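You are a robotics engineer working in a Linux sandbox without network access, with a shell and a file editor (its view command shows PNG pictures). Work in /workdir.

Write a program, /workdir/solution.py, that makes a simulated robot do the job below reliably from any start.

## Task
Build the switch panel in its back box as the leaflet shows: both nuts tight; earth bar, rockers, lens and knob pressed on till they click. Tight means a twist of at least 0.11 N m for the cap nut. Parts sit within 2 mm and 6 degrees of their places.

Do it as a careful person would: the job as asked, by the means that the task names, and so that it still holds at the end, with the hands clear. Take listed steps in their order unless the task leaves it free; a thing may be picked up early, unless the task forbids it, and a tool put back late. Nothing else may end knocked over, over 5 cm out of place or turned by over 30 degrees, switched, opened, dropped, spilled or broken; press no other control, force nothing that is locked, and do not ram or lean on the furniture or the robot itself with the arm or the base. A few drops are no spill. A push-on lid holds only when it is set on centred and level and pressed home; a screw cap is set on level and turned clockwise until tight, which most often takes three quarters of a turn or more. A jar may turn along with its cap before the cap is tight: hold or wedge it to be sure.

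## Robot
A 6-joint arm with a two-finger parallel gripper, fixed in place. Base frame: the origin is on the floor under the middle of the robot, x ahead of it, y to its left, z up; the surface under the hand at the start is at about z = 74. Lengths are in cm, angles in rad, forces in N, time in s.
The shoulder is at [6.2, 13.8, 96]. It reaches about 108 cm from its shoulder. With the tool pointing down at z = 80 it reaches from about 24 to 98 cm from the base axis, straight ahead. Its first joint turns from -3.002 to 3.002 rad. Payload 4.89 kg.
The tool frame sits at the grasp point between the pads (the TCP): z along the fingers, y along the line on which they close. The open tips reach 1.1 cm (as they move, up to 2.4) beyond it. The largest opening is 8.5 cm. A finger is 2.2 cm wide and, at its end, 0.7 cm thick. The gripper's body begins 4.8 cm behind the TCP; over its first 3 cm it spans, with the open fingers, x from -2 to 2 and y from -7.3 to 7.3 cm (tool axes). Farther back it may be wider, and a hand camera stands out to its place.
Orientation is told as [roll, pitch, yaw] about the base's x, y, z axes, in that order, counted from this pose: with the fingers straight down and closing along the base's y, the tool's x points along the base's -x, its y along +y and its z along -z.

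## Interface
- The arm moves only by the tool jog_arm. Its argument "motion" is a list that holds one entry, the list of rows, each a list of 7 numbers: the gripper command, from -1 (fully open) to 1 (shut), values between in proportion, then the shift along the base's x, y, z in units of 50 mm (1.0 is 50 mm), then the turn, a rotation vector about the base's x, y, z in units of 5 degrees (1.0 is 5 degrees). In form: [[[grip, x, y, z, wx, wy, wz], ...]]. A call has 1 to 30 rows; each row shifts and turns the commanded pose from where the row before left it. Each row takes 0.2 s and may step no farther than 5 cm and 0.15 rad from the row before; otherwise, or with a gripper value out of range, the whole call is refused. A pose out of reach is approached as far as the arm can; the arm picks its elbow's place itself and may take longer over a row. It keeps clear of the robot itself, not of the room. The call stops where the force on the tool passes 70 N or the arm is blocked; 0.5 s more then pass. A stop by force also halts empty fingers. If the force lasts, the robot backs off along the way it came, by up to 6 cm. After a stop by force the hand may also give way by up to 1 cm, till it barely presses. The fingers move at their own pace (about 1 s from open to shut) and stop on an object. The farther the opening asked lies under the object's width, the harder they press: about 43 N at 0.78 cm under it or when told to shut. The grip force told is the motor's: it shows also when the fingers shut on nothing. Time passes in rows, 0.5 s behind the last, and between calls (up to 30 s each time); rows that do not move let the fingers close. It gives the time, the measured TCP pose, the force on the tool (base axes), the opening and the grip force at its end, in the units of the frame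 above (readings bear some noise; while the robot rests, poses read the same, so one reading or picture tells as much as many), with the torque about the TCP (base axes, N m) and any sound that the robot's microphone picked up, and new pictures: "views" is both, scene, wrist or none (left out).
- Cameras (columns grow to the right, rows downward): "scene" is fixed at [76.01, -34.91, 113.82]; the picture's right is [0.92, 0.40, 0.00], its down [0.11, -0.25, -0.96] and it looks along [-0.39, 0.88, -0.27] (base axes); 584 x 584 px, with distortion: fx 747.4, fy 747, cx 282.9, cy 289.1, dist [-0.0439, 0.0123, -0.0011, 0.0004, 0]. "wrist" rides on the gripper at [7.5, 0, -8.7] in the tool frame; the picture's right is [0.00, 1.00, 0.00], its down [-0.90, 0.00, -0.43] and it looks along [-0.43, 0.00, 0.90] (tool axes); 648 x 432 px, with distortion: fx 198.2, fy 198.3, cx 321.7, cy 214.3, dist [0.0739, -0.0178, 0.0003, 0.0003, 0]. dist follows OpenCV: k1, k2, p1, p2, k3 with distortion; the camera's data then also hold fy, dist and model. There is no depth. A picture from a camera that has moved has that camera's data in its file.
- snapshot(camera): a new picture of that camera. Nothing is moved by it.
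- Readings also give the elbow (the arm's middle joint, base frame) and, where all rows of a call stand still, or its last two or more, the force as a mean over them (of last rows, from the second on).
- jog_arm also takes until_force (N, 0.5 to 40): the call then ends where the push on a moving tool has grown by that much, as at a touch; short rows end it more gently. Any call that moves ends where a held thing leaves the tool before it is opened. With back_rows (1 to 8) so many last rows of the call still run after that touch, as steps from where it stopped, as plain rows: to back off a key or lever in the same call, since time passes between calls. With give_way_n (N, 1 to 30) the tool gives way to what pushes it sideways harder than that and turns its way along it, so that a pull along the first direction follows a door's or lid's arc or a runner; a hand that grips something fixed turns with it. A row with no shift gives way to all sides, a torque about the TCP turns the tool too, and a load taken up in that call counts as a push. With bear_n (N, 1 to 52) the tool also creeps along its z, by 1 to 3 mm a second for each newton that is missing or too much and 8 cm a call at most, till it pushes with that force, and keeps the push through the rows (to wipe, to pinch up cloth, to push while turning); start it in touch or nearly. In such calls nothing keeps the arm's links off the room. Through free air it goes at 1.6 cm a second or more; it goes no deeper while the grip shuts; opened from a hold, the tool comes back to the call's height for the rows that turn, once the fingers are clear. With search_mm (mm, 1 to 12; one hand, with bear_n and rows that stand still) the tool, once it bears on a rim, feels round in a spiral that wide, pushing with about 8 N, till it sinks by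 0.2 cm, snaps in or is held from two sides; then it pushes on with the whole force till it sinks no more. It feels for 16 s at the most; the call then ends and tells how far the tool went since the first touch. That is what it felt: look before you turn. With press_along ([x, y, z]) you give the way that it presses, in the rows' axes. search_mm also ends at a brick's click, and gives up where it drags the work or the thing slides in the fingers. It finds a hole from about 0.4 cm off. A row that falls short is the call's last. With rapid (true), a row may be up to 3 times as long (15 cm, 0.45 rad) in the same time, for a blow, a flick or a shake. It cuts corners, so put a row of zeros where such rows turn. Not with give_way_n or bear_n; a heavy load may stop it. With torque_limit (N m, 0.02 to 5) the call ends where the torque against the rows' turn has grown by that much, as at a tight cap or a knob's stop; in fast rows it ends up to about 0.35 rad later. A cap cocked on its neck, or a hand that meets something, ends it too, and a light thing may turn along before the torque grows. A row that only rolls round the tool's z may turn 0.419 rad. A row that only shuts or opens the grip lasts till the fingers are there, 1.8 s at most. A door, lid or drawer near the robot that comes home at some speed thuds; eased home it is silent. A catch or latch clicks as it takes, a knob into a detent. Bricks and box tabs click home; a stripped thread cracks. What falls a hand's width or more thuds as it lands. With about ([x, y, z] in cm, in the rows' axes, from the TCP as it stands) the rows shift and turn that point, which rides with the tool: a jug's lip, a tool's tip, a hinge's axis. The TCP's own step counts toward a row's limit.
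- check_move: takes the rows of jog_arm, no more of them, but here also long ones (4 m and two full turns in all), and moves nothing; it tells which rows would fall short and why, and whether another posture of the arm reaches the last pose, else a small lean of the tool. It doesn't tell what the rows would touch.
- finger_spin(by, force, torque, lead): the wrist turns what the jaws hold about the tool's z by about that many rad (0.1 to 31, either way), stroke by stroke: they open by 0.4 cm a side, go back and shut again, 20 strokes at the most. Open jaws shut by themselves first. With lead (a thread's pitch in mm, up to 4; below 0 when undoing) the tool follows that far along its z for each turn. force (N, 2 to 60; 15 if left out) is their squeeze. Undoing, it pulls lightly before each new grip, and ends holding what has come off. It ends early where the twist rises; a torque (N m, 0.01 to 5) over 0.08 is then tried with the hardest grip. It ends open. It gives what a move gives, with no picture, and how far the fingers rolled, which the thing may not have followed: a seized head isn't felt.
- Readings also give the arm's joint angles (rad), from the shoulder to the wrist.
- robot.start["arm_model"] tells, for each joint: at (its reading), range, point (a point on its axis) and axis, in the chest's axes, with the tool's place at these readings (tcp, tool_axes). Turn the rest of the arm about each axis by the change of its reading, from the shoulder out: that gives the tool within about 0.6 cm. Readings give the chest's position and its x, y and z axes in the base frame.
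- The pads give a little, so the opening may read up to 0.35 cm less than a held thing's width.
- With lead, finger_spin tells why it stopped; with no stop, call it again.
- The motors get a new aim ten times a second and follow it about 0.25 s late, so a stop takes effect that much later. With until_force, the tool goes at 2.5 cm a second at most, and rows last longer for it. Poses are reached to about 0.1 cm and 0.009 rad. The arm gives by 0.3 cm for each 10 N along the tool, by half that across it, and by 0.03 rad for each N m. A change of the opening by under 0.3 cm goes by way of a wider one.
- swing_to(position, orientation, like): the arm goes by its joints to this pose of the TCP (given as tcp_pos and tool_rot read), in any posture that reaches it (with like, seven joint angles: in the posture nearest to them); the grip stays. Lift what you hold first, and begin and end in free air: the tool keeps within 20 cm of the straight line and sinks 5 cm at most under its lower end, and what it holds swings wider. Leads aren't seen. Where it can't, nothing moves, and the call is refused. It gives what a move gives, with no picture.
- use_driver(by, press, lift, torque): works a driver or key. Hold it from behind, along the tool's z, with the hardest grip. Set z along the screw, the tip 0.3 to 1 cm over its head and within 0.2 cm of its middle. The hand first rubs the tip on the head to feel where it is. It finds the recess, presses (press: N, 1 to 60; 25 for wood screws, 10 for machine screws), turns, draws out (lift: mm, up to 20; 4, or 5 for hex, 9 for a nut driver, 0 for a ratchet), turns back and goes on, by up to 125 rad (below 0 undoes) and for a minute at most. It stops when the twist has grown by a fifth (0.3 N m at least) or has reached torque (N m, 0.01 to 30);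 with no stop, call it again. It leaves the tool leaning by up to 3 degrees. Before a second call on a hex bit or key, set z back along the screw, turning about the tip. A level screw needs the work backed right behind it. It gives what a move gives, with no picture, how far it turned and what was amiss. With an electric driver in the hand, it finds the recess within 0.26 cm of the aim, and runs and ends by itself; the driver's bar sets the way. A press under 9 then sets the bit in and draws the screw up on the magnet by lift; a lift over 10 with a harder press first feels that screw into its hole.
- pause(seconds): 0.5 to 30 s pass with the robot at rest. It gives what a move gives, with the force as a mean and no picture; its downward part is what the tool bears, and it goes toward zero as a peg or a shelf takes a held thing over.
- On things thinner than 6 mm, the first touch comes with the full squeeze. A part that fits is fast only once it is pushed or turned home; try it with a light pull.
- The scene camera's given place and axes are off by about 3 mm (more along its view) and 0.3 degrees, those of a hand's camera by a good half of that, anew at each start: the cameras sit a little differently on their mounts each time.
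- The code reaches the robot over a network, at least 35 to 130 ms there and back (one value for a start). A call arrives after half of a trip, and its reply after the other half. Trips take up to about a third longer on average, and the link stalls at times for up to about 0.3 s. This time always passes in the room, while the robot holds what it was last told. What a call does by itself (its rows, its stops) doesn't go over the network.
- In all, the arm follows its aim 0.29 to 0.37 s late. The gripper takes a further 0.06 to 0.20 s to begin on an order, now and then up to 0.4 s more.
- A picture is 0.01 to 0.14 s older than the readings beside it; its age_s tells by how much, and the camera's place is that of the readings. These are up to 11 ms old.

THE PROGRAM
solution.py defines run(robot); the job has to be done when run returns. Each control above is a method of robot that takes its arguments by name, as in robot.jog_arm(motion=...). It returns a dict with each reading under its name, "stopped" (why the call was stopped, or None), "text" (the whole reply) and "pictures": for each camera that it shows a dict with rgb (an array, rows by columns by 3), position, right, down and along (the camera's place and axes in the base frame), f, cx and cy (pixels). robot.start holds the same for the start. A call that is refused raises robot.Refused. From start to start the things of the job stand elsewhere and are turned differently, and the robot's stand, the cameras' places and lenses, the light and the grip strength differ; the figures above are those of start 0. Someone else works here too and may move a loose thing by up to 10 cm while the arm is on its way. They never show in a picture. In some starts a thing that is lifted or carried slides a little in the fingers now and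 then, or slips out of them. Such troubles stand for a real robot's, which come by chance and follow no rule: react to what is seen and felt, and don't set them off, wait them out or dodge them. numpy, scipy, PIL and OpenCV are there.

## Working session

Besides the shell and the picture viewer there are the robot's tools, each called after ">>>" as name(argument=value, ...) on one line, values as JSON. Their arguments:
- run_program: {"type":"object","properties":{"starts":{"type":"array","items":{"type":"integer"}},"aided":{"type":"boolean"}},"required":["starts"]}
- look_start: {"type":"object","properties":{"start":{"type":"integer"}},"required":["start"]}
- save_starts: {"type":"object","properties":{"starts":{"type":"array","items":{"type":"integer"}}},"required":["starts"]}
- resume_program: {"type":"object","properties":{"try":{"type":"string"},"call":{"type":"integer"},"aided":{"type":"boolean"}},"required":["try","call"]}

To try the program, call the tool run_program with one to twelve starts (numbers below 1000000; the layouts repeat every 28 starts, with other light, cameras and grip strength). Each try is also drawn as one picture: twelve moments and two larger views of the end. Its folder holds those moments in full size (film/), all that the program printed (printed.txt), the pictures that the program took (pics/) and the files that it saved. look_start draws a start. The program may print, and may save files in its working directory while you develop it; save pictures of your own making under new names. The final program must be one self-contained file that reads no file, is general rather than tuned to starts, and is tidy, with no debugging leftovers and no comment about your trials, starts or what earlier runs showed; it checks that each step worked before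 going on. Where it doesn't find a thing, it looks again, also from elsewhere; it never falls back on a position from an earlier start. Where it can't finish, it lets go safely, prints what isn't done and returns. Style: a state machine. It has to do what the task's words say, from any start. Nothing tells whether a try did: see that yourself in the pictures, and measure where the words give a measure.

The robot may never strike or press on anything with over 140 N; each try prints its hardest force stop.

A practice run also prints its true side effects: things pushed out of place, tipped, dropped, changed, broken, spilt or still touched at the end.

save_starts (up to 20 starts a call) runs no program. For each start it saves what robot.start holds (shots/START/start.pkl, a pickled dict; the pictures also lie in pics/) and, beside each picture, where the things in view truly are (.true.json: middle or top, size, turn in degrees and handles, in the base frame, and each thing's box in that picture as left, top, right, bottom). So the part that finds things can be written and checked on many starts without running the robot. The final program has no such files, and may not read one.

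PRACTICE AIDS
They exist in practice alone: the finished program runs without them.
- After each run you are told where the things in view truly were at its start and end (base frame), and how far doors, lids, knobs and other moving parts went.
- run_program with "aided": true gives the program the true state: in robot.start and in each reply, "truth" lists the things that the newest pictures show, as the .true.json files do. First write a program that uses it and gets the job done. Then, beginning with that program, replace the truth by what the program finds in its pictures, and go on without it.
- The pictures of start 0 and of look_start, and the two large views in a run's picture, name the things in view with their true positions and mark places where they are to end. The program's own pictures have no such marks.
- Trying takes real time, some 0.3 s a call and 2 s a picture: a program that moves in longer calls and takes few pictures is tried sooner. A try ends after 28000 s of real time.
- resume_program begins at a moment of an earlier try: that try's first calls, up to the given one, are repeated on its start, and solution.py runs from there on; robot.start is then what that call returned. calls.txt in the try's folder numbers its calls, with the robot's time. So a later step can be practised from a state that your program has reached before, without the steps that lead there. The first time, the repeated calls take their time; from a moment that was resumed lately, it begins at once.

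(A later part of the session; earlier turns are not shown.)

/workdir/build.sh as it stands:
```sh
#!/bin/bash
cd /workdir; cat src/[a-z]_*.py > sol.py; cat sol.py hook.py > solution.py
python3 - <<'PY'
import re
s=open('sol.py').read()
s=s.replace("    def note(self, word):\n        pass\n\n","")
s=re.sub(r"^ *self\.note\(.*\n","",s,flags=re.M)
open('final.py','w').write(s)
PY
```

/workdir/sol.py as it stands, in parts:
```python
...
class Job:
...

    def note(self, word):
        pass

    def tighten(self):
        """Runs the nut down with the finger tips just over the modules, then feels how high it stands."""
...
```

```bash
cd /workdir && cat src/f_arm.py && cat hook.py && cat tmp/nutdrop2.py && cat tmp/dropper4.py && cat tmp/ed.py
```

```text
# ---------------------------------------------------------------- the arm

SHUT = 0.0


def capped(vector, limit):
    return vector * min(1.0, limit / (np.linalg.norm(vector) + 1e-12))


class Arm:
    """The arm's rows shift its commanded pose, which is followed here as the aim."""

    def __init__(self, robot):
        self.robot = robot
        self.mount, self.tint = np.eye(4), None
        self.clicks = 0
        self._take(robot.start)
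        self.aim, self.opening = self.pose, OPEN

    def _take(self, reply):
        self.reply = reply
        self.pose = frame(reply['tcp_pos'], Rotation.from_euler('xyz', reply['tool_rot']).as_matrix() @ HAND_DOWN)
        self.width = reply['width']
        self.clicks += any(line.startswith('heard') and ('snap' in line or 'click' in line)
                           for line in reply['text'].splitlines())

    def _check_aim(self):
        """At rest the commanded pose lies within the arm's resolution of the measured one."""
        shift, twist = self.aim[:3, 3] - self.pose[:3, 3], turn_between(self.pose, self.aim)
        self.aim = frame(self.pose[:3, 3] + np.r_[capped(shift[:2], 0.07), capped(shift[2:], 0.07)],
                         turn(capped(twist, 0.007)) @ self.pose[:3, :3])

    def follow(self, poses, rest=3, **options):
        """Goes through the poses and rests; tells whether it got there without a stop."""
        grip = 1 - 2 * self.opening / OPEN
        poses = poses + (poses[-1:] or [self.aim]) * rest
        for first in range(0, len(poses), 30):
            ends = poses[first:first + 30]
            rows = [[grip, *(end[:3, 3] - start[:3, 3]) / 5, *np.degrees(turn_between(start, end)) / 5]
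                    for start, end in zip([self.aim] + ends, ends)]
            self._take(self.robot.jog_arm(motion=[np.array(rows).tolist()], **options))
            self.aim = self.pose if self.reply['stopped'] else ends[-1]
            if self.reply['stopped']:
                if 'left the tool' in self.reply['stopped']:
                    self.grip(self.opening)     # the width tells nothing until the fingers are at rest
                return False
        if rest:
            self._check_aim()
        return True

    def move(self, goal, stride=2.5, **options):
        return self.follow(way(self.aim, goal, stride), **options)

    def rise(self, height):
        return self.move(raised(self.aim, height), 1.0)

    def grip(self, opening):
        self.opening = min(opening, OPEN)
        self.follow([], rest=4)

    def settle(self, goal):
        """Takes out what is left of the way to a pose; tells whether nothing stopped it."""
        for _ in range(3):
            if np.linalg.norm(goal[:3, 3] - self.aim[:3, 3]) + 4 * np.linalg.norm(turn_between(self.aim, goal)) < 0.02:
                break
            if not self.move(goal, 0.6):
                return False
        return True

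    def feel(self, goal, force, stride):
        """Goes slowly to a pose; tells whether it touched something on the way."""
        return not self.move(goal, stride, rest=0, until_force=force)

    def press(self, force, **options):
        self.follow([], rest=8, bear_n=force, press_along=[0, 0, -1], **options)

    def ease(self):
        """Takes the push off the tool."""
        push = self.reply['ft_force'][2]
        if push > 2:
            self.rise(0.03 * (push - 1))

    def spin(self, angle, torque, lead):
        """Turns what the fingers hold; returns the twist that ended it, or 0."""
        self._take(self.robot.finger_spin(by=angle, force=25, torque=torque, lead=lead))
        self.aim, self.opening = self.pose, min(self.width, OPEN)
        reason = self.reply['stopped'] or ''
        slipped = re.search(r'at about (\S+) N m', reason)
        return torque if 'torque asked for' in reason else float(slipped.group(1)) if slipped else 0.0

    def look(self):
        picture = self.robot.snapshot(camera='wrist')['pictures']['wrist']
        return View(picture, self.pose, self.width, self.mount, self.tint)


# ---- development hooks
import pickle, time, traceback
np.set_printoptions(suppress=True, linewidth=200)
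LOG = []
def _d(a, b):
    d = inverse(a) @ b
    return '%s %s' % (d[:3, 3].round(2), np.degrees(Rotation.from_matrix(d[:3, :3]).as_rotvec()).round(1))
def _lie(k):
    up = next((u for u in LEAFLET if u.name == k.name), None)
    return lying(up).index(k) if up and k in lying(up) else None
class Spy:
    def __init__(s, rb): s.rb = rb; s.start = rb.start; s.Refused = rb.Refused; s.n = 0; s.truth = None
    def __getattr__(s, k):
        f = getattr(s.rb, k)
        def g(**kw):
            r = f(**kw); s.n += 1
            if r.get('truth'): s.truth = r['truth']
            h = [l for l in r['text'].splitlines() if l.startswith('heard')]
            st = r['stopped'] if r['stopped'] and 'as much as was asked' not in r['stopped'] else ''
            if st or h: print('   [%d] %s F%s w%.2f %s' % (s.n, st.split(';')[0][:110], r['ft_force'], r['width'], h))
            return r
        return g
class Dev(Job):
    def __init__(s, robot):
        super().__init__(robot); look = s.arm.look
        def spy():
            v = look()
            LOG.append(dict(n=robot.n, state=s.now, tool=v.tool, width=v.width, mount=s.arm.mount, held=s.held, truth=robot.truth,
                            tint=s.arm.tint, lie=s.part and _lie(s.part.kind), lies=[_lie(t.kind) for t in s.around()], part=s.part and (s.part.kind.name, s.part.pose), box=s.box.pose, slot=s.steps[0][1] if s.steps else None,
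                            known=[(t.kind.name, t.pose) for t in s.around()]))
            return v
        s.arm.look = spy
        for st in State:
            n = st.name.lower()
            if hasattr(s, n): setattr(s, n, s.wrap(n, getattr(s, n)))
    def wrap(s, n, f):
        def g():
            s.now = n; r = f()
            if n == 'survey':
                print('box', s.box.pose[:3, 3].round(2), np.degrees(heading(s.box.pose)).round(2), 'mount', _d(np.eye(4), s.arm.mount), [(t.kind.name[:3], round(float(t.score), 2)) for t in s.loose])
            if n == 'choose' and r is State.APPROACH:
                h = s.hold; print('[%d] t%.0f %s @%s %s' % (s.robot.n, s.arm.reply['t'], s.part.kind.name, apply(s.bench.back, s.part.pose[:3, 3])[:2].round(1), 'fit' if h.use is Use.FIT else '%s w%.1f tilt %.2f' % (h.use.name, h.width, h.tilt)), s.opening)
            elif (n, r.name) not in (('approach', 'GRASP'), ('grasp', 'CARRY'), ('carry', 'INSERT'), ('insert', 'TIGHTEN'), ('tighten', 'RELEASE'), ('grasp', 'PARK'), ('park', 'CHOOSE'), ('choose', 'EXAMINE'), ('examine', 'CHOOSE'), ('insert', 'RELEASE'), ('release', 'CHOOSE')): print('  [%d] %s -> %s' % (s.robot.n, n, r.name))
            return r
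        return g
    def note(s, word):
        if word == 'gripped': s.now = 'gripped'; s.arm.look(); return
        if s.held is None: print('   ' + word + (s.truth_line() if word.startswith('examined') else '')); return
        print('   %s left %.2f off %s F%s' % (word, s.height_left(), (inverse(s.place(0)) @ s.arm.pose @ s.held)[:2, 3].round(2), s.arm.reply['ft_force']))
    def truth_line(s):
        n = s.part.kind.name; c = s.part.pose[:3, 3]
        T = [t for t in s.robot.truth or [] if t['name'] == {'dimmer': 'dimmer module', 'lamp': 'lamp module', 'switch': 'switch module', 'outlet': 'outlet module', 'lens': 'lamp lens', 'knob': 'dimmer knob', 'grid': 'module grid', 'cover': 'cover plate'}.get(n, n)]
        if not T: return ' no truth'
        t = min(T, key=lambda t: np.linalg.norm(t['centre'] - c)); return ' | true tilt %s at %s d %.1f' % (t['tilt'], apply(inverse(s.box.pose), t['centre']).round(1), np.linalg.norm((t['centre'] - c)[:2]))
    def crowded(s, v):
        c = super().crowded(v)
        if c > .05: print('   crowded %.2f' % c)
        return c
    def lost(s):
        t = s.arm.reply['t']; print('   LOST at', (inverse(s.box.pose) @ s.arm.pose @ (np.eye(4) if s.held is None else s.held))[:3, 3].round(1), 'from', apply(inverse(s.box.pose), s.part.pose[:3, 3]).round(1))
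        return super().lost()
def run(robot):
    t = time.time(); spy = Spy(robot)
    try: globals().get('Trial', Dev)(spy).run()
    except Exception: traceback.print_exc(); print(traceback.format_exc())
    pickle.dump(LOG, open('log.pkl', 'wb'))
    print(' ' * 2400)
    print('calls', spy.n, 'real %.0f' % (time.time() - t), 'cpu %.0f' % time.process_time())

class Trial(Dev):
    cut = False
    def choose(s):
        if not s.cut:
            s.cut = True; s.rng = np.random.default_rng(int(s.overview.image.sum())); s.left = {}
            s.steps = [st for st in s.steps if st[0] not in (BAR, ROCKER, KNOB, LENS)]
        return super().choose()
    def carry(s):
        if s.part.kind is not NUT: return super().carry()
        arm, rng, slot = s.arm, s.rng, s.steps[0][1]
        s.left.setdefault(slot, 2)
        if not s.left[slot]: return super().carry()
        s.left[slot] -= 1; s.tries.clear()
        goal = s.fitting_tool(7.5)
        if not s.travel(goal) or not s.holding(): return super().carry()
        mode = rng.choice(['on', 'near', 'near', 'near', 'far'])
        a = rng.uniform(0, 2 * np.pi); r = {'on': 0, 'near': rng.uniform(.3, 1.3), 'far': rng.uniform(2, 4)}[mode]
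        off = s.box.pose[:3, :3] @ (r * np.cos(a) * (.6 if mode == 'near' else 1), r * np.sin(a), {'on': -1.1, 'near': -.85, 'far': -.2}[mode])
        arm.settle(goal); arm.feel(flat(*off) @ goal, 3, .25); print('DROP', mode, round(r, 1)); arm.grip(3.0); arm.rise(.6)
        return s.lost()
    def note(s, word):
        if word.startswith('lump'): print('   ' + word + s.truth_line()); return
        super().note(word)

class Trial(Dev):
    todo = None
    def carry(s):
        if s.todo is None:
            s.rng = np.random.default_rng(int(s.overview.image.sum())); w = np.array([.5, .4, .5, .5, .5, .5, .5, .7, .6, .8, .8, .6, .6, .6, 1, 1])
            s.todo = list(s.rng.choice(16, 3, replace=False, p=w / w.sum()))
        step = 16 - len(s.steps)
        if step in s.todo:
            s.todo.remove(step); arm = s.arm; kind = s.part.kind
            goal = s.fitting_tool(max(kind.entry, 4.2) + 1.0); back = arm.aim[:3, 3] - goal[:3, 3]; back[2] = 0
            d = max(0, s.rng.uniform(-4, 3)); off = back / np.linalg.norm(back) * d
            yaw = s.rng.uniform(-.1, .1) * d; low = 7.5 if step < 2 else 7.1 + (step > 5) * 1.0
            goal = frame(goal[:3, 3] + off + UP * max(s.rng.uniform(0, .8), min(d, 1) * (low - max(kind.entry, 4.2) - 1.0)), turn(UP * yaw) @ goal[:3, :3])
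            if s.travel(goal) and s.holding():
                print('DROP', kind.name, 'd %.1f' % d); arm.grip(s.hold.width + 1.5)
            return s.lost()
        return super().carry()
    def note(s, word):
        if word.startswith('lump'): print('   ' + word + s.truth_line()); return
        super().note(word)
def sub(path, old, new):
    path='/workdir/'+path; s=open(path).read(); assert s.count(old)==1, (path, s.count(old), old); open(path,'w').write(s.replace(old,new))
def span(path, first, last, new):
    """replace from `first` up to (not including) `last`"""
    path='/workdir/'+path; s=open(path).read(); assert s.count(first)==1,(first,s.count(first)); a=s.index(first); b=s.index(last,a+1) if last else len(s); open(path,'w').write(s[:a]+new+s[b:])
```

```bash
cd /workdir && diff -u safe_026.py <(python3 - <<'PY'
import re
s=open('sol.py').read()
s=s.replace("    def note(self, word):\n        pass\n\n","")
s=re.sub(r"^ *self\.note\(.*\n","",s,flags=re.M)
print(s,end='')
PY
)
```

```text
--- safe_026.py	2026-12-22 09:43:41.582501123 +0000
+++ /dev/fd/63	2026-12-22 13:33:35.703024594 +0000
@@ -957,6 +957,39 @@
     return plate if support > 0.4 else None
 
 
+def metallic(view, known):
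+    """How much each pixel looks like a nut: pale and, against the cover, darker and less even than that."""
+    def blur(image, width):
+        return cv2.GaussianBlur(image, (0, 0), width)
+
+    pale = cv2.morphologyEx(view.colour(*PALE), cv2.MORPH_OPEN, np.ones((3, 3)))
+    pale *= 1 - view.covered_by([thing for thing in known if thing.kind in (DIMMER, NUT)])
+    cover = view.covered_by([thing for thing in known if thing.kind is COVER], 0.05)
+    level, weight = blur(np.log(view.image.mean(2) + 4), 0.7), pale * cover
+    near, far = (blur(level * weight, width) / (blur(weight, width) + 1e-4) for width in (3, 25))
+    shade, streaks = abs(level - far - 0.08) / 0.22, blur(abs(level - near) * weight, 1.5) / 0.07
+    return pale * np.where(cover, np.sqrt(shade.clip(0, 1) * streaks.clip(0, 1)), 1)
+
+
+def perched_nut(views, middles, known, least):
+    """A nut that lies anyhow with its middle at one of these points, sought as a ball; or None."""
+    radius = NUT.width / 2
+    ring = radius * np.array([(np.cos(angle), np.sin(angle), 0) for angle in np.arange(12) * np.pi / 6])
+    total = count = 0
+    for view in views:
+        image, across = metallic(view, known), ring @ view.pose[:3, :3].T
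+        shown = visible(middles + 0.3 * UP, view, known)
+        for size, weight in ((0.3, 0.17), (0.6, 0.33), (0.9, 0.5), (1.6, -0.4)):
+            total += shown * weight * sample(image, view.project(middles[:, None] + size * across)).mean(1)
+        count += shown
+    scores = total / np.maximum(count, 2)
+    if scores.max() < least:
+        return None
+    near = np.linalg.norm(middles - middles[scores.argmax()], axis=1) < 2 * radius
+    middle = np.average(middles, 0, near * (scores - 0.75 * scores.max()).clip(0))
+    return Thing(replace(NUT, tips=radius, righted=NUT, vague=True), flat(*middle - radius * UP), scores.max())
+
+
 def turned(before, after):
     """How far a part has plainly turned on the bench."""
     return 0.0 if before.kind.round else wrap(heading(after.pose) - heading(before.pose), before.kind.period)
@@ -1041,6 +1074,14 @@
         heights = self._read(self.heights(things, 0.1), points, self.FINE)
         return (self.room(points) > 0.5) & (points[..., 2] > TABLE + heights)
 
+    def perches(self, things, spot, radius):
+        """Where near a spot the middle of a ball can rest on these things, no higher than on a stud."""
+        points = Chart(flat(*spot[:2, 3], TABLE), 6, 6, 0.15).points(0)
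+        heights = self._read(self._stamp(0 * self.fixed, self.FINE, things, 0.0), points, self.FINE)
+        square = radius ** 2 - ((0.16 * np.mgrid[-5:6, -5:6]) ** 2).sum(0)
+        points[..., 2] += ndimage.grey_dilation(heights, footprint=square > 0, structure=np.sqrt(square.clip(0)))
+        return points[(heights > 0.5) & (points[..., 2] < TABLE + NUT.entry + radius + 0.1)]
+
     def room(self, points):
         """How far each point is from the nearest edge of the free top."""
         return self._read(self.inside, points, self.COARSE)
@@ -1127,8 +1168,11 @@
     """Holds that are good enough to move a part to a better place."""
     slack = 1.6 if kind.vague else 0.9 if kind.lean else 0.0
     if kind.round:
-        spots = [(kind.width, 0.2, aside * np.cos(yaw), aside * np.sin(yaw), yaw)
-                 for yaw in np.arange(12) * np.pi / 12 for aside in (0, -0.5, 0.5)]
+        levels, asides = (0.2,), (0, -0.5, 0.5)
+        if kind.vague:
+            levels, asides, slack = (0.2, 0.55, 0.9), (0, -0.4, 0.4, -0.7, 0.7), 0.4
+        spots = [(kind.width, tips, aside * np.cos(yaw), aside * np.sin(yaw), yaw)
+                 for tips, yaw, aside in product(levels, np.arange(12) * np.pi / 12, asides)]
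     elif kind.upright in (GRID, COVER):
         end = 2.84 if kind.upright is COVER else 3.08       # from the opening to the plate's end
         spots = [(kind.width, x, 0, 0) for x in (0, -3, 3, -6, 6)]
@@ -1157,7 +1201,8 @@
     """The hold with the most room around it and the opening to go down with, or None."""
     def cost(hold, tool):
         askew = 0.0 if part.kind.round else abs(wrap(hold.yaw, np.pi / 2))
-        return abs(posture(tool)[2]) + 4 * np.hypot(hold.x, hold.y) + 12 * askew + 8 * hold.tips * part.kind.vague
+        high = 8 * hold.tips + 25 * max(0.0, hold.tips - part.kind.tips) if part.kind.vague else 0.0
+        return abs(posture(tool)[2]) + 4 * np.hypot(hold.x, hold.y) + 12 * askew + high
 
     tools = [(hold, hold.tool(part.pose)) for hold in holds]
     tools = sorted(((hold, tool) for hold, tool in tools if bench.allows(tool, hover_height(part.kind, hold), spare)),
@@ -1173,7 +1218,8 @@
 
 
 def choose_moving_hold(bench, part, others):
-    for margins, tilt in product(((1.0, 0.5), (0.2,)), (0.0, 0.26, 0.52, 0.78)):
+    cramped = part.kind.round and part.kind.vague       # a nut by its stud: a low hold is worth more than room
+    for margins, tilt in product([(0.15,)] if cramped else [(1.0, 0.5), (0.2,)], (0.0, 0.26, 0.52, 0.78)):
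         holds = moving_holds(part.kind, tilt) + (moving_holds(part.kind, -tilt) if tilt else [])
         choice = choose_hold(bench, part, others, holds, margins, spare=0.5)
         if choice:
@@ -1452,6 +1498,14 @@
         found = [thing for thing in found if thing and thing.score > FAIR_SCORE * 0.7]
         return sorted(found, key=lambda thing: -thing.score)
 
+    def fallen(self, kind, views, again):
+        """The part in work, however and on whatever it lies; or None. Sought again, less will do to tell a nut."""
+        middles = self.bench.perches([self.box] + self.fitted, self.part.pose, NUT.width / 2) if kind is NUT else ()
+        nut = perched_nut(views, middles, self.around(), 0.43 if again else 0.48) if len(middles) else None
+        if nut and self.over_place(nut.pose, 0.55):
+            return Thing(NUT, self.place(NUT.unpressed))
+        return nut or lump(kind, views, self.part.pose, self.around(), self.bench)
+
     def stayed(self, seen):
         """Takes over the part's pose as seen; tells whether that is where it was thought to be."""
         before, yaw = self.part.pose, turned(self.part, seen)
@@ -1588,7 +1642,7 @@
         """
         part, again = self.part, self.tries[State.SEARCH] % 2 == 0
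         kind, views = part.kind.upright, self.look_around(14, 4, np.pi / 4 * again)
-        found = lump(kind, views, part.pose, self.around(), self.bench) if part.handled else None
+        found = self.fallen(kind, views, again) if part.handled else None
         if not (found and (again or not kind.rests or found.pose[2, 3] > TABLE + 0.5)):
             part.kind = kind
             seen = self.strays(kind, views, self.bench.chart(part.pose, 22, 22, 0.15)) if kind.rests else (
@@ -1677,7 +1731,7 @@
         dropped_in = self.held is not None and kind is self.steps[0][0] and self.over_place(arm.pose @ self.held, 1.5)
         part.kind, self.held = kind, None
         arm.grip(self.opening)
-        if dropped_in:
+        if dropped_in and kind is not NUT:      # a nut is as likely to lie beside its stud
             part.pose, part.sure = self.place(kind.unpressed), True
             return State.CHOOSE
         part.pose = flat(*arm.pose[:2, 3], TABLE)
```

```bash
cd /workdir && sed -n '/^def lump/,/^def metallic/p' src/d_find.py && sed -n '/^class Thing/,/^$/p' src/*.py && ls runs | tail -30
```

```text
def lump(kind, views, spot, known, bench):
    """A part near a spot that lies anyhow, on the bench or on other things; or None."""
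    size = np.sort(np.ptp(kind.shape.extent(), axis=0))
    chart = Chart(flat(*spot[:2, 3], TABLE), *[8 + size[2] / 2] * 2, 0.2)
    space = np.stack([chart.points(z) for z in np.arange(0.1, 11, 0.2)])
    solid = bench.above(known, space)
    solid[solid] = carve(kind, views, space[solid], known)
    core = ndimage.distance_transform_edt(solid, 0.2) > min(0.3 * size[0], 0.65)
    labels = ndimage.label(core)[0]
    for label in np.argsort(-np.bincount(labels[core], minlength=1))[:3]:
        points = space[solid & (ndimage.distance_transform_edt(labels != label, 0.2) < 0.45 * size[0])]
        if len(points) * 0.2 ** 3 < 0.15 * size.prod():
            break
        middle, sides, angle = cv2.minAreaRect(points[:, :2].astype(np.float32))
        low, level, high = points[:, 2].min() - 0.1, points[:, 2].mean(), points[:, 2].max() + 0.1
        yaw = np.radians(angle + 90 * (sides[0] < sides[1]))
        if not kind.rests:
            return leaning(kind, flat(*middle, level, yaw), views, known)
        if 0.5 * size[2] < max(sides) < np.linalg.norm(size) + 1.2 and min(sides) < np.hypot(*size[:2]) + 1.2:
            face = (max(sides) / 2 - 0.2, max(min(sides) / 2 - 0.2, 0.4), high - low)
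            vague = replace(kind, shape=Shape().solid(*face[:2], 0.0, face[2]), face=face, round=False,
                            width=2 * face[1], tips=level - low, righted=kind, vague=True)
            return Thing(vague, flat(*middle, low, yaw))
    return None


def leaning(kind, middle, views, known):
    """A plate that need not lie level, fitted from a guess of its middle; or None."""
    starts = [middle @ nudge((0, 0, z, roll, 0, 0)) for z in (-1.2, -0.4) for roll in (0, -0.3, 0.3, -0.6, 0.6)]
    pose, support = max((fit_edges(kind.shape, start, views, range(6), (0.8, 0.6, 0.4, 0.25, 0.12, 0.06, 0.06), known)
                         for start in starts), key=lambda fit: fit[1])
    plate = Thing(replace(kind, righted=kind, vague=True), pose, support)
    if plate.top < kind.height + 0.3:
        plate = Thing(kind, flat(*pose[:2, 3], TABLE, heading(pose)), support)
    return plate if support > 0.4 else None


def metallic(view, known):
class Thing:
    kind: Kind
    pose: np.ndarray
    score: float = 0.0
    sure: bool = True       # how it lies needs no closer look
    handled: bool = False   # the fingers have been at it, so it may lie anyhow

025_start219
025_start220
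025_start221
025_start222
025_start223
026_start224
026_start225
026_start226
026_start227
026_start228
026_start229
026_start230
026_start231
026_start232
026_start233
026_start234
026_start235
027_start228
028_start200
028_start201
028_start202
028_start203
028_start204
028_start205
029_start206
029_start207
029_start208
029_start209
029_start210
029_start211
```

```bash
cd /workdir && cat src/b_parts.py | sed -n 1,264p
```

```text
# ---------------------------------------------------------------- the parts

class Shape:
    """A thing's edges, for fitting to pictures, and its solid blocks and rods."""

    def __init__(self):
        self.points, self.tangents = np.zeros((0, 3)), np.zeros((0, 3))
        self.blocks, self.rods = [], []
        self.pose = np.eye(4)       # how it lies

    def _add(self, points, tangents):
        self.points = np.vstack([self.points, points])
        self.tangents = np.vstack([self.tangents, np.broadcast_to(tangents, points.shape)])
        return self

    def line(self, start, end):
        start, way = np.array(start, float), np.subtract(end, start)
        length = np.linalg.norm(way)
        count = int(np.clip(length / 0.3, 2, 24))
        return self._add(start + np.outer(np.arange(1, count + 1) / (count + 1), way), way / length)

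    def rectangle(self, half_x, half_y, z, x=0.0):
        for side in (-1, 1):
            self.line((x - half_x, side * half_y, z), (x + half_x, side * half_y, z))
            self.line((x + side * half_x, -half_y, z), (x + side * half_x, half_y, z))
        return self

    def circle(self, radius, z, x=0.0, y=0.0):
        angle = np.linspace(0, 2 * np.pi, int(6 + 16 * radius), endpoint=False)
        outward = np.c_[np.cos(angle), np.sin(angle), 0 * angle]
        return self._add(outward * radius + (x, y, z), np.cross(UP, outward))

    def posts(self, half_x, half_y, low, high):
        for x in (-half_x, half_x):
            for y in (-half_y, half_y):
                self.line((x, y, low), (x, y, high))
        return self

    def solid(self, half_x, half_y, low, high, x=0.0, y=0.0):
        self.blocks.append(block(half_x, half_y, low, high, x, y))
        return self

    def cuboid(self, half_x, half_y, low, high):
        self.rectangle(half_x, half_y, low).rectangle(half_x, half_y, high)
        return self.posts(half_x, half_y, low, high).solid(half_x, half_y, low, high)

    def walls(self, half_x, half_y, inner_x, inner_y, low, high):
        self.rectangle(half_x, half_y, high).rectangle(inner_x, inner_y, high)
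        for side in (-1, 1):
            self.solid(half_x, (half_y - inner_y) / 2, low, high, y=side * (half_y + inner_y) / 2)
            self.solid((half_x - inner_x) / 2, half_y, low, high, x=side * (half_x + inner_x) / 2)
        return self

    def rod(self, radius, low, high, x=0.0):
        self.rods.append((x, radius, low, high))
        return self

    def tipped(self, rotation):
        """The same shape turned, and laid down with its middle over the origin."""
        points = np.vstack(self.hulls()) @ rotation.T
        low, high = points.min(0), points.max(0)
        other = copy(self)
        other.pose = frame(np.r_[-(low + high)[:2] / 2, -low[2]], rotation)
        return other

    @lru_cache(maxsize=None)
    def hulls(self):
        """The corner points of each of its solids."""
        ring = [(np.cos(angle), np.sin(angle)) for angle in np.arange(12) * np.pi / 6]
        rods = [[(x + radius * c, radius * s, z) for c, s in ring for z in ends] for x, radius, *ends in self.rods]
        return [apply(self.pose, points) for points in [corners(*ends) for ends in self.blocks] + rods]

    @lru_cache(maxsize=None)
    def bounds(self):
        """Upright blocks that enclose its solids."""
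        return np.array([(points.min(0), points.max(0)) for points in self.hulls()])

    def extent(self):
        bounds = self.bounds()
        return bounds[:, 0].min(0), bounds[:, 1].max(0)

    def edges(self, eye):
        """Points and tangents of the edges that the shape itself does not hide from the eye."""
        eye, outer_eye = apply(inverse(self.pose), eye), eye
        points, tangents = [self.points], [self.tangents]
        for x, radius, low, high in self.rods:
            way = eye[:2] - (x, 0)
            spread = np.arccos(radius / max(np.linalg.norm(way), 1.01 * radius))
            heights = np.arange(low + 0.15, high - 0.1, 0.3)
            for angle in np.arctan2(way[1], way[0]) + np.array([-spread, spread]):
                points.append(np.outer(heights, UP) + (x + radius * np.cos(angle), radius * np.sin(angle), 0))
                tangents.append(np.outer(np.ones(len(heights)), UP))
        points, tangents = apply(self.pose, np.vstack(points)), np.vstack(tangents) @ self.pose[:3, :3].T
        shown = ~self.hides(points, outer_eye, -0.02)
        return points[shown], tangents[shown]

    def hides(self, points, eye, margin):
        points, eye = apply(inverse(self.pose), points), apply(inverse(self.pose), eye)
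        hidden = crosses(self.blocks, points, eye, margin)
        way = eye - points + 1e-9
        for x, radius, low, high in self.rods:
            a, b = (low - margin - points[:, 2]) / way[:, 2], (high + margin - points[:, 2]) / way[:, 2]
            first, last = np.minimum(a, b).clip(0), np.maximum(a, b).clip(None, 1)
            offset = points[:, :2] - (x, 0)
            nearest = np.clip(-(offset * way[:, :2]).sum(1) / (way[:, :2] ** 2).sum(1), first, last)
            gap = np.linalg.norm(offset + nearest[:, None] * way[:, :2], axis=1)
            hidden |= (first < last) & (gap < radius + margin)
        return hidden


STUD = 9.6
PITCH = 2.6


def box_shape():
    shape = Shape().solid(12.5, 4.09, 0.0, 0.8).walls(12.5, 4.09, 10.67, 2.9, 0.0, 1.2)
    shape.walls(10.67, 2.9, 8.42, 2.61, 0.0, 4.0)
    for x in (-STUD, STUD):
        shape.rod(0.235, 4.0, 6.45, x)
    return shape


def plate_shape(window_y, bays=0):
    shape = Shape().walls(10.69, 2.89, 7.855, window_y, 0.0, 0.8)
    shape.circle(0.295, 0.8, -STUD).circle(0.295, 0.8, STUD)
    for bay in range(bays):
        shape.rectangle(1.107, 1.652, 0.49, x=(bay - 2.5) * PITCH)
    return shape.solid(7.855, window_y, 0.0, 0.49) if bays else shape


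def module_shape():
    shape = Shape().rectangle(1.24, 1.887, 3.34).posts(1.24, 1.89, 2.1, 3.3).solid(1.24, 1.89, 1.8, 3.34)
    shape.rectangle(1.26, 2.22, 1.9).solid(1.26, 2.22, 1.9, 2.02)
    for y in (-2.21, 2.21):
        shape.line((-1.25, y, 2.02), (1.25, y, 2.02))
    shape.rectangle(0.954, 1.477, 0.08).solid(0.954, 1.477, 0.0, 1.8)
    return shape.posts(1.04, 1.59, 0.2, 1.8).solid(1.04, 1.59, 0.25, 1.8).solid(0.6, 1.0, 3.3, 3.4)


def rocker_shape():
    shape = Shape().rectangle(1.096, 1.69, 0.44).posts(1.096, 1.69, 0.44, 1.46)
    for side in (-1, 1):
        shape.line((-1.096, side * 1.69, 1.46), (1.096, side * 1.69, 1.46)).solid(1.096, 0.02, 1.2, 1.46, y=side * 1.67)
        for end in (-1, 1):
            shape.line((side * 1.096, end * 1.69, 1.46), (side * 1.096, 0, 1.26))
    return shape.solid(1.096, 1.69, 0.44, 1.26).solid(0.6, 1.03, 0.0, 0.44).rectangle(0.6, 1.03, 0.0)


def cap_shape(radius, shoulder, top_radius, top, bore):
    shape = Shape().rod(radius, 0.0, shoulder).rod(top_radius, shoulder, top).circle(bore, 0.0)
    return shape.circle(radius, 0.0).circle(radius, shoulder).circle(top_radius, top)


@dataclass(eq=False)
class Kind:
    """A sort of part. It is fitted with the fingers closing along its y."""
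    name: str
    shape: Shape
    colours: tuple          # of its top face
    face: tuple             # half length, half width and height of that face
    hole: tuple = (0, 0)    # half sizes of the face's middle, which has another colour
    round: bool = False
    width: float = 0.0      # between the fingers
    tips: float = 0.0       # height of the finger tips over its underside
    seat: float = 0.0       # height of its underside over the table when it is home
    entry: float = 0.0      # that height where it first meets its place
    slots: tuple = (0.0,)   # its places along the box
    clicks: bool = False
    rests: tuple = ()       # how it can lie tipped over: turned about its z, then leant about y, in degrees
    lean: float = 0.0       # how far it is tipped over; its top then lies toward x
    righted: 'Kind' = None  # what a turn back about y makes of it
    vague: bool = False     # it lies anyhow; but for a plate, the shape is only a block around it

    @property
    def height(self):
        return self.shape.extent()[1][2]

    @property
    def unpressed(self):
        """About how high its underside stays when it drops into its place."""
        return (self.seat + self.entry) / 2 if self.clicks or self is NUT else self.seat

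    @property
    def freedom(self):
        """Which of the shifts and turns can be seen of it on the bench."""
        return (0, 1) if self.round else (0, 1, 5)

    @property
    def upright(self):
        return self.righted.upright if self.righted else self

    @property
    def period(self):
        """The turn on the bench after which it looks the same, unless it is round."""
        return 2 * np.pi if 0 < self.lean < np.pi else np.pi


@lru_cache(maxsize=None)
def lying(kind):
    """A kind of its own for each way in which a part can lie tipped over."""
    kinds, on_side = [], {}
    for spin, lean in kind.rests:
        shape = kind.shape.tipped(turn([0, np.radians(lean), 0]) @ turn(UP * np.radians(spin)))
        top = shape.extent()[1]
        kinds.append(replace(kind, shape=shape, face=tuple(top), hole=(0, 0), round=kind.round and lean == 180,
                             width=2 * top[1], lean=np.radians(lean), righted=kind if lean < 120 else on_side[spin]))
        on_side[spin] = kinds[-1] if lean <= 90 else on_side[spin]
    return kinds


def module_kind(name, shape, colour, slots, hole, rests):
    return Kind(name, shape, (colour,), (1.23, 1.87, 3.4), hole, width=3.8, tips=2.3, seat=2.7, entry=4.8,
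                slots=slots, rests=((90, 69), (90, 103)) + rests)


CAP_RESTS = ((0, 90), (0, 180))
PALE = ('white', 'grey')        # white looks grey in the hand's shadow
SWITCH_SLOTS = (-1.5 * PITCH, -0.5 * PITCH, 0.5 * PITCH)
BOX = Kind('back box', box_shape(), ('black', 'grey'), (10.67, 2.9, 4.0))
BAR = Kind('earth bar', Shape().cuboid(3.6, 0.63, 0.0, 1.42).rectangle(3.3, 0.35, 1.42), ('green', 'brass'),
           (3.6, 0.63, 1.42), width=1.3, tips=0.45, seat=0.8, entry=1.6, clicks=True, rests=((90, 90), (90, 180)))
GRID = Kind('grid', plate_shape(2.28, bays=6), ('blue',), (10.69, 2.89, 0.8), (7.6, 1.9),
            width=5.8, tips=0.15, seat=4.0, entry=6.5)
SWITCH = module_kind('switch', module_shape().rectangle(0.663, 1.083, 3.4), 'black', SWITCH_SLOTS, (0, 0),
                     ((0, 83), (0, 180)))
OUTLET = module_kind('outlet', module_shape().circle(0.2, 3.4, y=-0.95).circle(0.2, 3.4).circle(0.2, 3.4, y=0.95),
                     'cream', (2.5 * PITCH,), (0.3, 1.2), ((0, 86), (0, 180)))
DIMMER = module_kind('dimmer', module_shape().rod(0.3, 3.4, 4.4), 'grey', (1.5 * PITCH,), (0.6, 0.6),
                     ((0, 90), (90, 148)))
LAMP = module_kind('lamp', module_shape().rod(0.58, 3.4, 4.1), 'orange', (-2.5 * PITCH,), (0.8, 0.8),
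                   ((0, 90), (0, 180), (90, 149)))
COVER = Kind('cover', plate_shape(1.99), PALE, (10.69, 2.89, 0.8), (7.85, 1.99),
             width=5.8, tips=0.15, seat=4.8, entry=6.5)
NUT = Kind('cap nut', cap_shape(0.745, 1.41, 0.6, 1.62, 0.25), PALE, (0.68, 0.68, 1.55), round=True,
           width=1.5, tips=0.35, seat=5.6, entry=6.5, slots=(-STUD, STUD), rests=CAP_RESTS)
ROCKER = Kind('rocker', rocker_shape(), PALE, (1.1, 1.69, 1.36), width=3.4, tips=0.6, seat=5.7, entry=6.1,
              slots=SWITCH_SLOTS, clicks=True, rests=((90, 34), (0, 90), (90, 90), (0, 180)))
KNOB = Kind('knob', cap_shape(1.0, 1.35, 0.88, 1.52, 0.33), PALE, (0.97, 0.97, 1.4), round=True,
            width=2.0, tips=0.4, seat=6.1, entry=7.1, slots=DIMMER.slots, clicks=True, rests=CAP_RESTS)
LENS = Kind('lens', cap_shape(0.89, 1.04, 0.69, 1.3, 0.65), ('red',), (0.86, 0.86, 1.1), round=True,
            width=1.8, tips=0.3, seat=6.1, entry=6.95, slots=LAMP.slots, clicks=True, rests=CAP_RESTS)

LEAFLET = (BAR, GRID, SWITCH, OUTLET, DIMMER, LAMP, COVER, NUT, ROCKER, KNOB, LENS)
PLAINEST_FIRST = (GRID, COVER, LAMP, OUTLET, SWITCH, DIMMER, BAR, ROCKER, LENS, KNOB, NUT)


@dataclass(eq=False)
class Thing:
    kind: Kind
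    pose: np.ndarray
    score: float = 0.0
    sure: bool = True       # how it lies needs no closer look
    handled: bool = False   # the fingers have been at it, so it may lie anyhow

    @property
    def astray(self):
        """Whether it lies otherwise than on the bench in one of its rests."""
        return self.kind.vague or self.pose[2, 3] > TABLE + 0.3

    @property
    def top(self):
        return apply(self.pose, corners(*self.kind.shape.extent()))[:, 2].max() - TABLE
```

```bash
cd /workdir && cat runs/025_start221/printed.txt | grep -v '^ *$' | cut -c1-220 | head -70; echo ------; grep -v '^ *$' runs/026_start228/printed.txt | cut -c1-200 | head -20; grep -n "finger_spin\|left the tool" runs/026_start228/calls.txt | cut -c1-260 | head
```

```text
  [3] locate -> SURVEY
box [49.89 61.16 74.  ] -44.97 mount [-0.13 -0.06 -0.07] [-0.1 -0.2  0. ] [('gri', 0.82), ('cov', 0.96), ('lam', 0.56), ('out', 0.76), ('swi', 0.75), ('swi', 0.75), ('swi', 0.68), ('dim', 0.78), ('ear', 0.63), ('roc', 0.
  [33] survey -> CHOOSE
[33] t61 earth bar @[23.4  5.8] fit 2.9
DROP earth bar d 0.7
   LOST at [0.7 0.2 6.8] from [23.4  5.7  0. ]
The earth bar slipped out of the fingers.
  [46] carry -> CHOOSE
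[46] t117 earth bar @[0. 0.] fit 2.1
  [51] grasp -> SEARCH
   lump [3.9 0.9 4.2] at [ 0.6 -0.9  0.8] yaw 166 | true tilt 112 at [ 0.6 -0.9  1.8] d 1.1
  [62] search -> CHOOSE
[62] t148 earth bar @[ 0.6 -0.9] MOVE w7.8 tilt 0.00 8.5
   [72] stopped in row 4: the held thing left the tool F[0.0, -5.9, 10.3] w1.54 []
  [72] park -> PARK
   LOST at [21.9 -2.3  1.6] from [ 0.7 -1.   2.4]
The earth bar slipped out of the fingers.
  [75] park -> SEARCH
   lump None | true tilt 119 at [-0.1 -0.7  1.8] d 21.8
  [87] search -> SURVEY
box [49.89 61.16 74.  ] -44.97 mount [-0.13 -0.06 -0.07] [-0.1 -0.2  0. ] [('gri', 0.84), ('cov', 0.96), ('lam', 0.61), ('out', 0.71), ('swi', 0.78), ('swi', 0.72), ('swi', 0.65), ('dim', 0.68), ('roc', 0.83), ('roc', 0.
  [105] survey -> CHOOSE
   examined 0 0.10 moved 0.4 | true tilt 119 at [-0.1 -0.7  1.8] d 53.0
  [118] examine -> SEARCH
   lump None | true tilt 119 at [-0.1 -0.7  1.8] d 53.0
  [131] search -> CHOOSE
   examined 0 0.10 moved 0.2 | true tilt 119 at [-0.1 -0.7  1.8] d 52.8
  [144] examine -> SEARCH
   lump None | true tilt 119 at [-0.1 -0.7  1.8] d 52.8
  [157] search -> CHOOSE
   examined 0 0.10 moved 0.2 | true tilt 119 at [-0.1 -0.7  1.8] d 52.7
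  [170] examine -> SEARCH
   lump None | true tilt 119 at [-0.1 -0.7  1.8] d 52.7
  [183] search -> CHOOSE
   examined 0 0.10 moved 0.1 | true tilt 119 at [-0.1 -0.7  1.8] d 52.8
  [196] examine -> SEARCH
   lump None | true tilt 119 at [-0.1 -0.7  1.8] d 52.8
  [209] search -> SURVEY
box [49.89 61.16 74.  ] -44.97 mount [-0.13 -0.06 -0.07] [-0.1 -0.2  0. ] [('gri', 0.84), ('cov', 0.98), ('lam', 0.59), ('out', 0.73), ('swi', 0.79), ('swi', 0.7), ('swi', 0.65), ('dim', 0.74), ('roc', 0.9), ('roc', 0.77
  [228] survey -> CHOOSE
   examined 0 0.09 moved 0.5 | true tilt 119 at [-0.1 -0.7  1.8] d 53.3
  [242] examine -> SEARCH
   lump None | true tilt 119 at [-0.1 -0.7  1.8] d 53.3
  [255] search -> CHOOSE
   examined 0 0.10 moved 0.1 | true tilt 119 at [-0.1 -0.7  1.8] d 52.7
  [267] examine -> SEARCH
   lump None | true tilt 119 at [-0.1 -0.7  1.8] d 52.7
  [280] search -> SURVEY
box [49.89 61.16 74.  ] -44.97 mount [-0.13 -0.06 -0.07] [-0.1 -0.2  0. ] [('gri', 0.86), ('cov', 0.97), ('lam', 0.6), ('out', 0.78), ('swi', 0.78), ('swi', 0.73), ('swi', 0.6), ('dim', 0.7), ('roc', 0.85), ('roc', 0.79)
  [299] survey -> CHOOSE
   examined 0 0.11 moved 2.2 | true tilt 119 at [-0.1 -0.7  1.8] d 53.6
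  [312] examine -> SEARCH
   lump None | true tilt 119 at [-0.1 -0.7  1.8] d 53.6
  [325] search -> CHOOSE
   examined 0 0.10 moved 0.3 | true tilt 119 at [-0.1 -0.7  1.8] d 52.6
  [338] examine -> SEARCH
   lump None | true tilt 119 at [-0.1 -0.7  1.8] d 52.6
  [351] search -> CHOOSE
   examined 0 0.10 moved 0.2 | true tilt 119 at [-0.1 -0.7  1.8] d 52.8
  [364] examine -> SEARCH
  [365] give_up -> DONE
Not fitted: earth bar, grid, switch, switch, switch, outlet, dimmer, lamp, cover, cap nut, cap nut, rocker, rocker, rocker, knob, lens.
calls 365 real 1586 cpu 445
------
The switch slipped out of the fingers.
The outlet slipped out of the fingers.
The cap nut slipped out of the fingers.
Not fitted: cap nut, rocker, rocker, rocker, knob, lens.
316:316 798.0 s finger_spin
318:318 861.4 s finger_spin
320:320 915.2 s finger_spin
342:342 978.1 s finger_spin
```

```bash
cd /workdir && ./build.sh && cp final.py cand_a.py && cat sol.py hook.py tmp/nutdrop2.py > solution.py && python3 -c "import ast;ast.parse(open('solution.py').read())" && df -h /workdir | tail -1
```

```text
/dev/vda        252G  2.5G   79G   4% /
```

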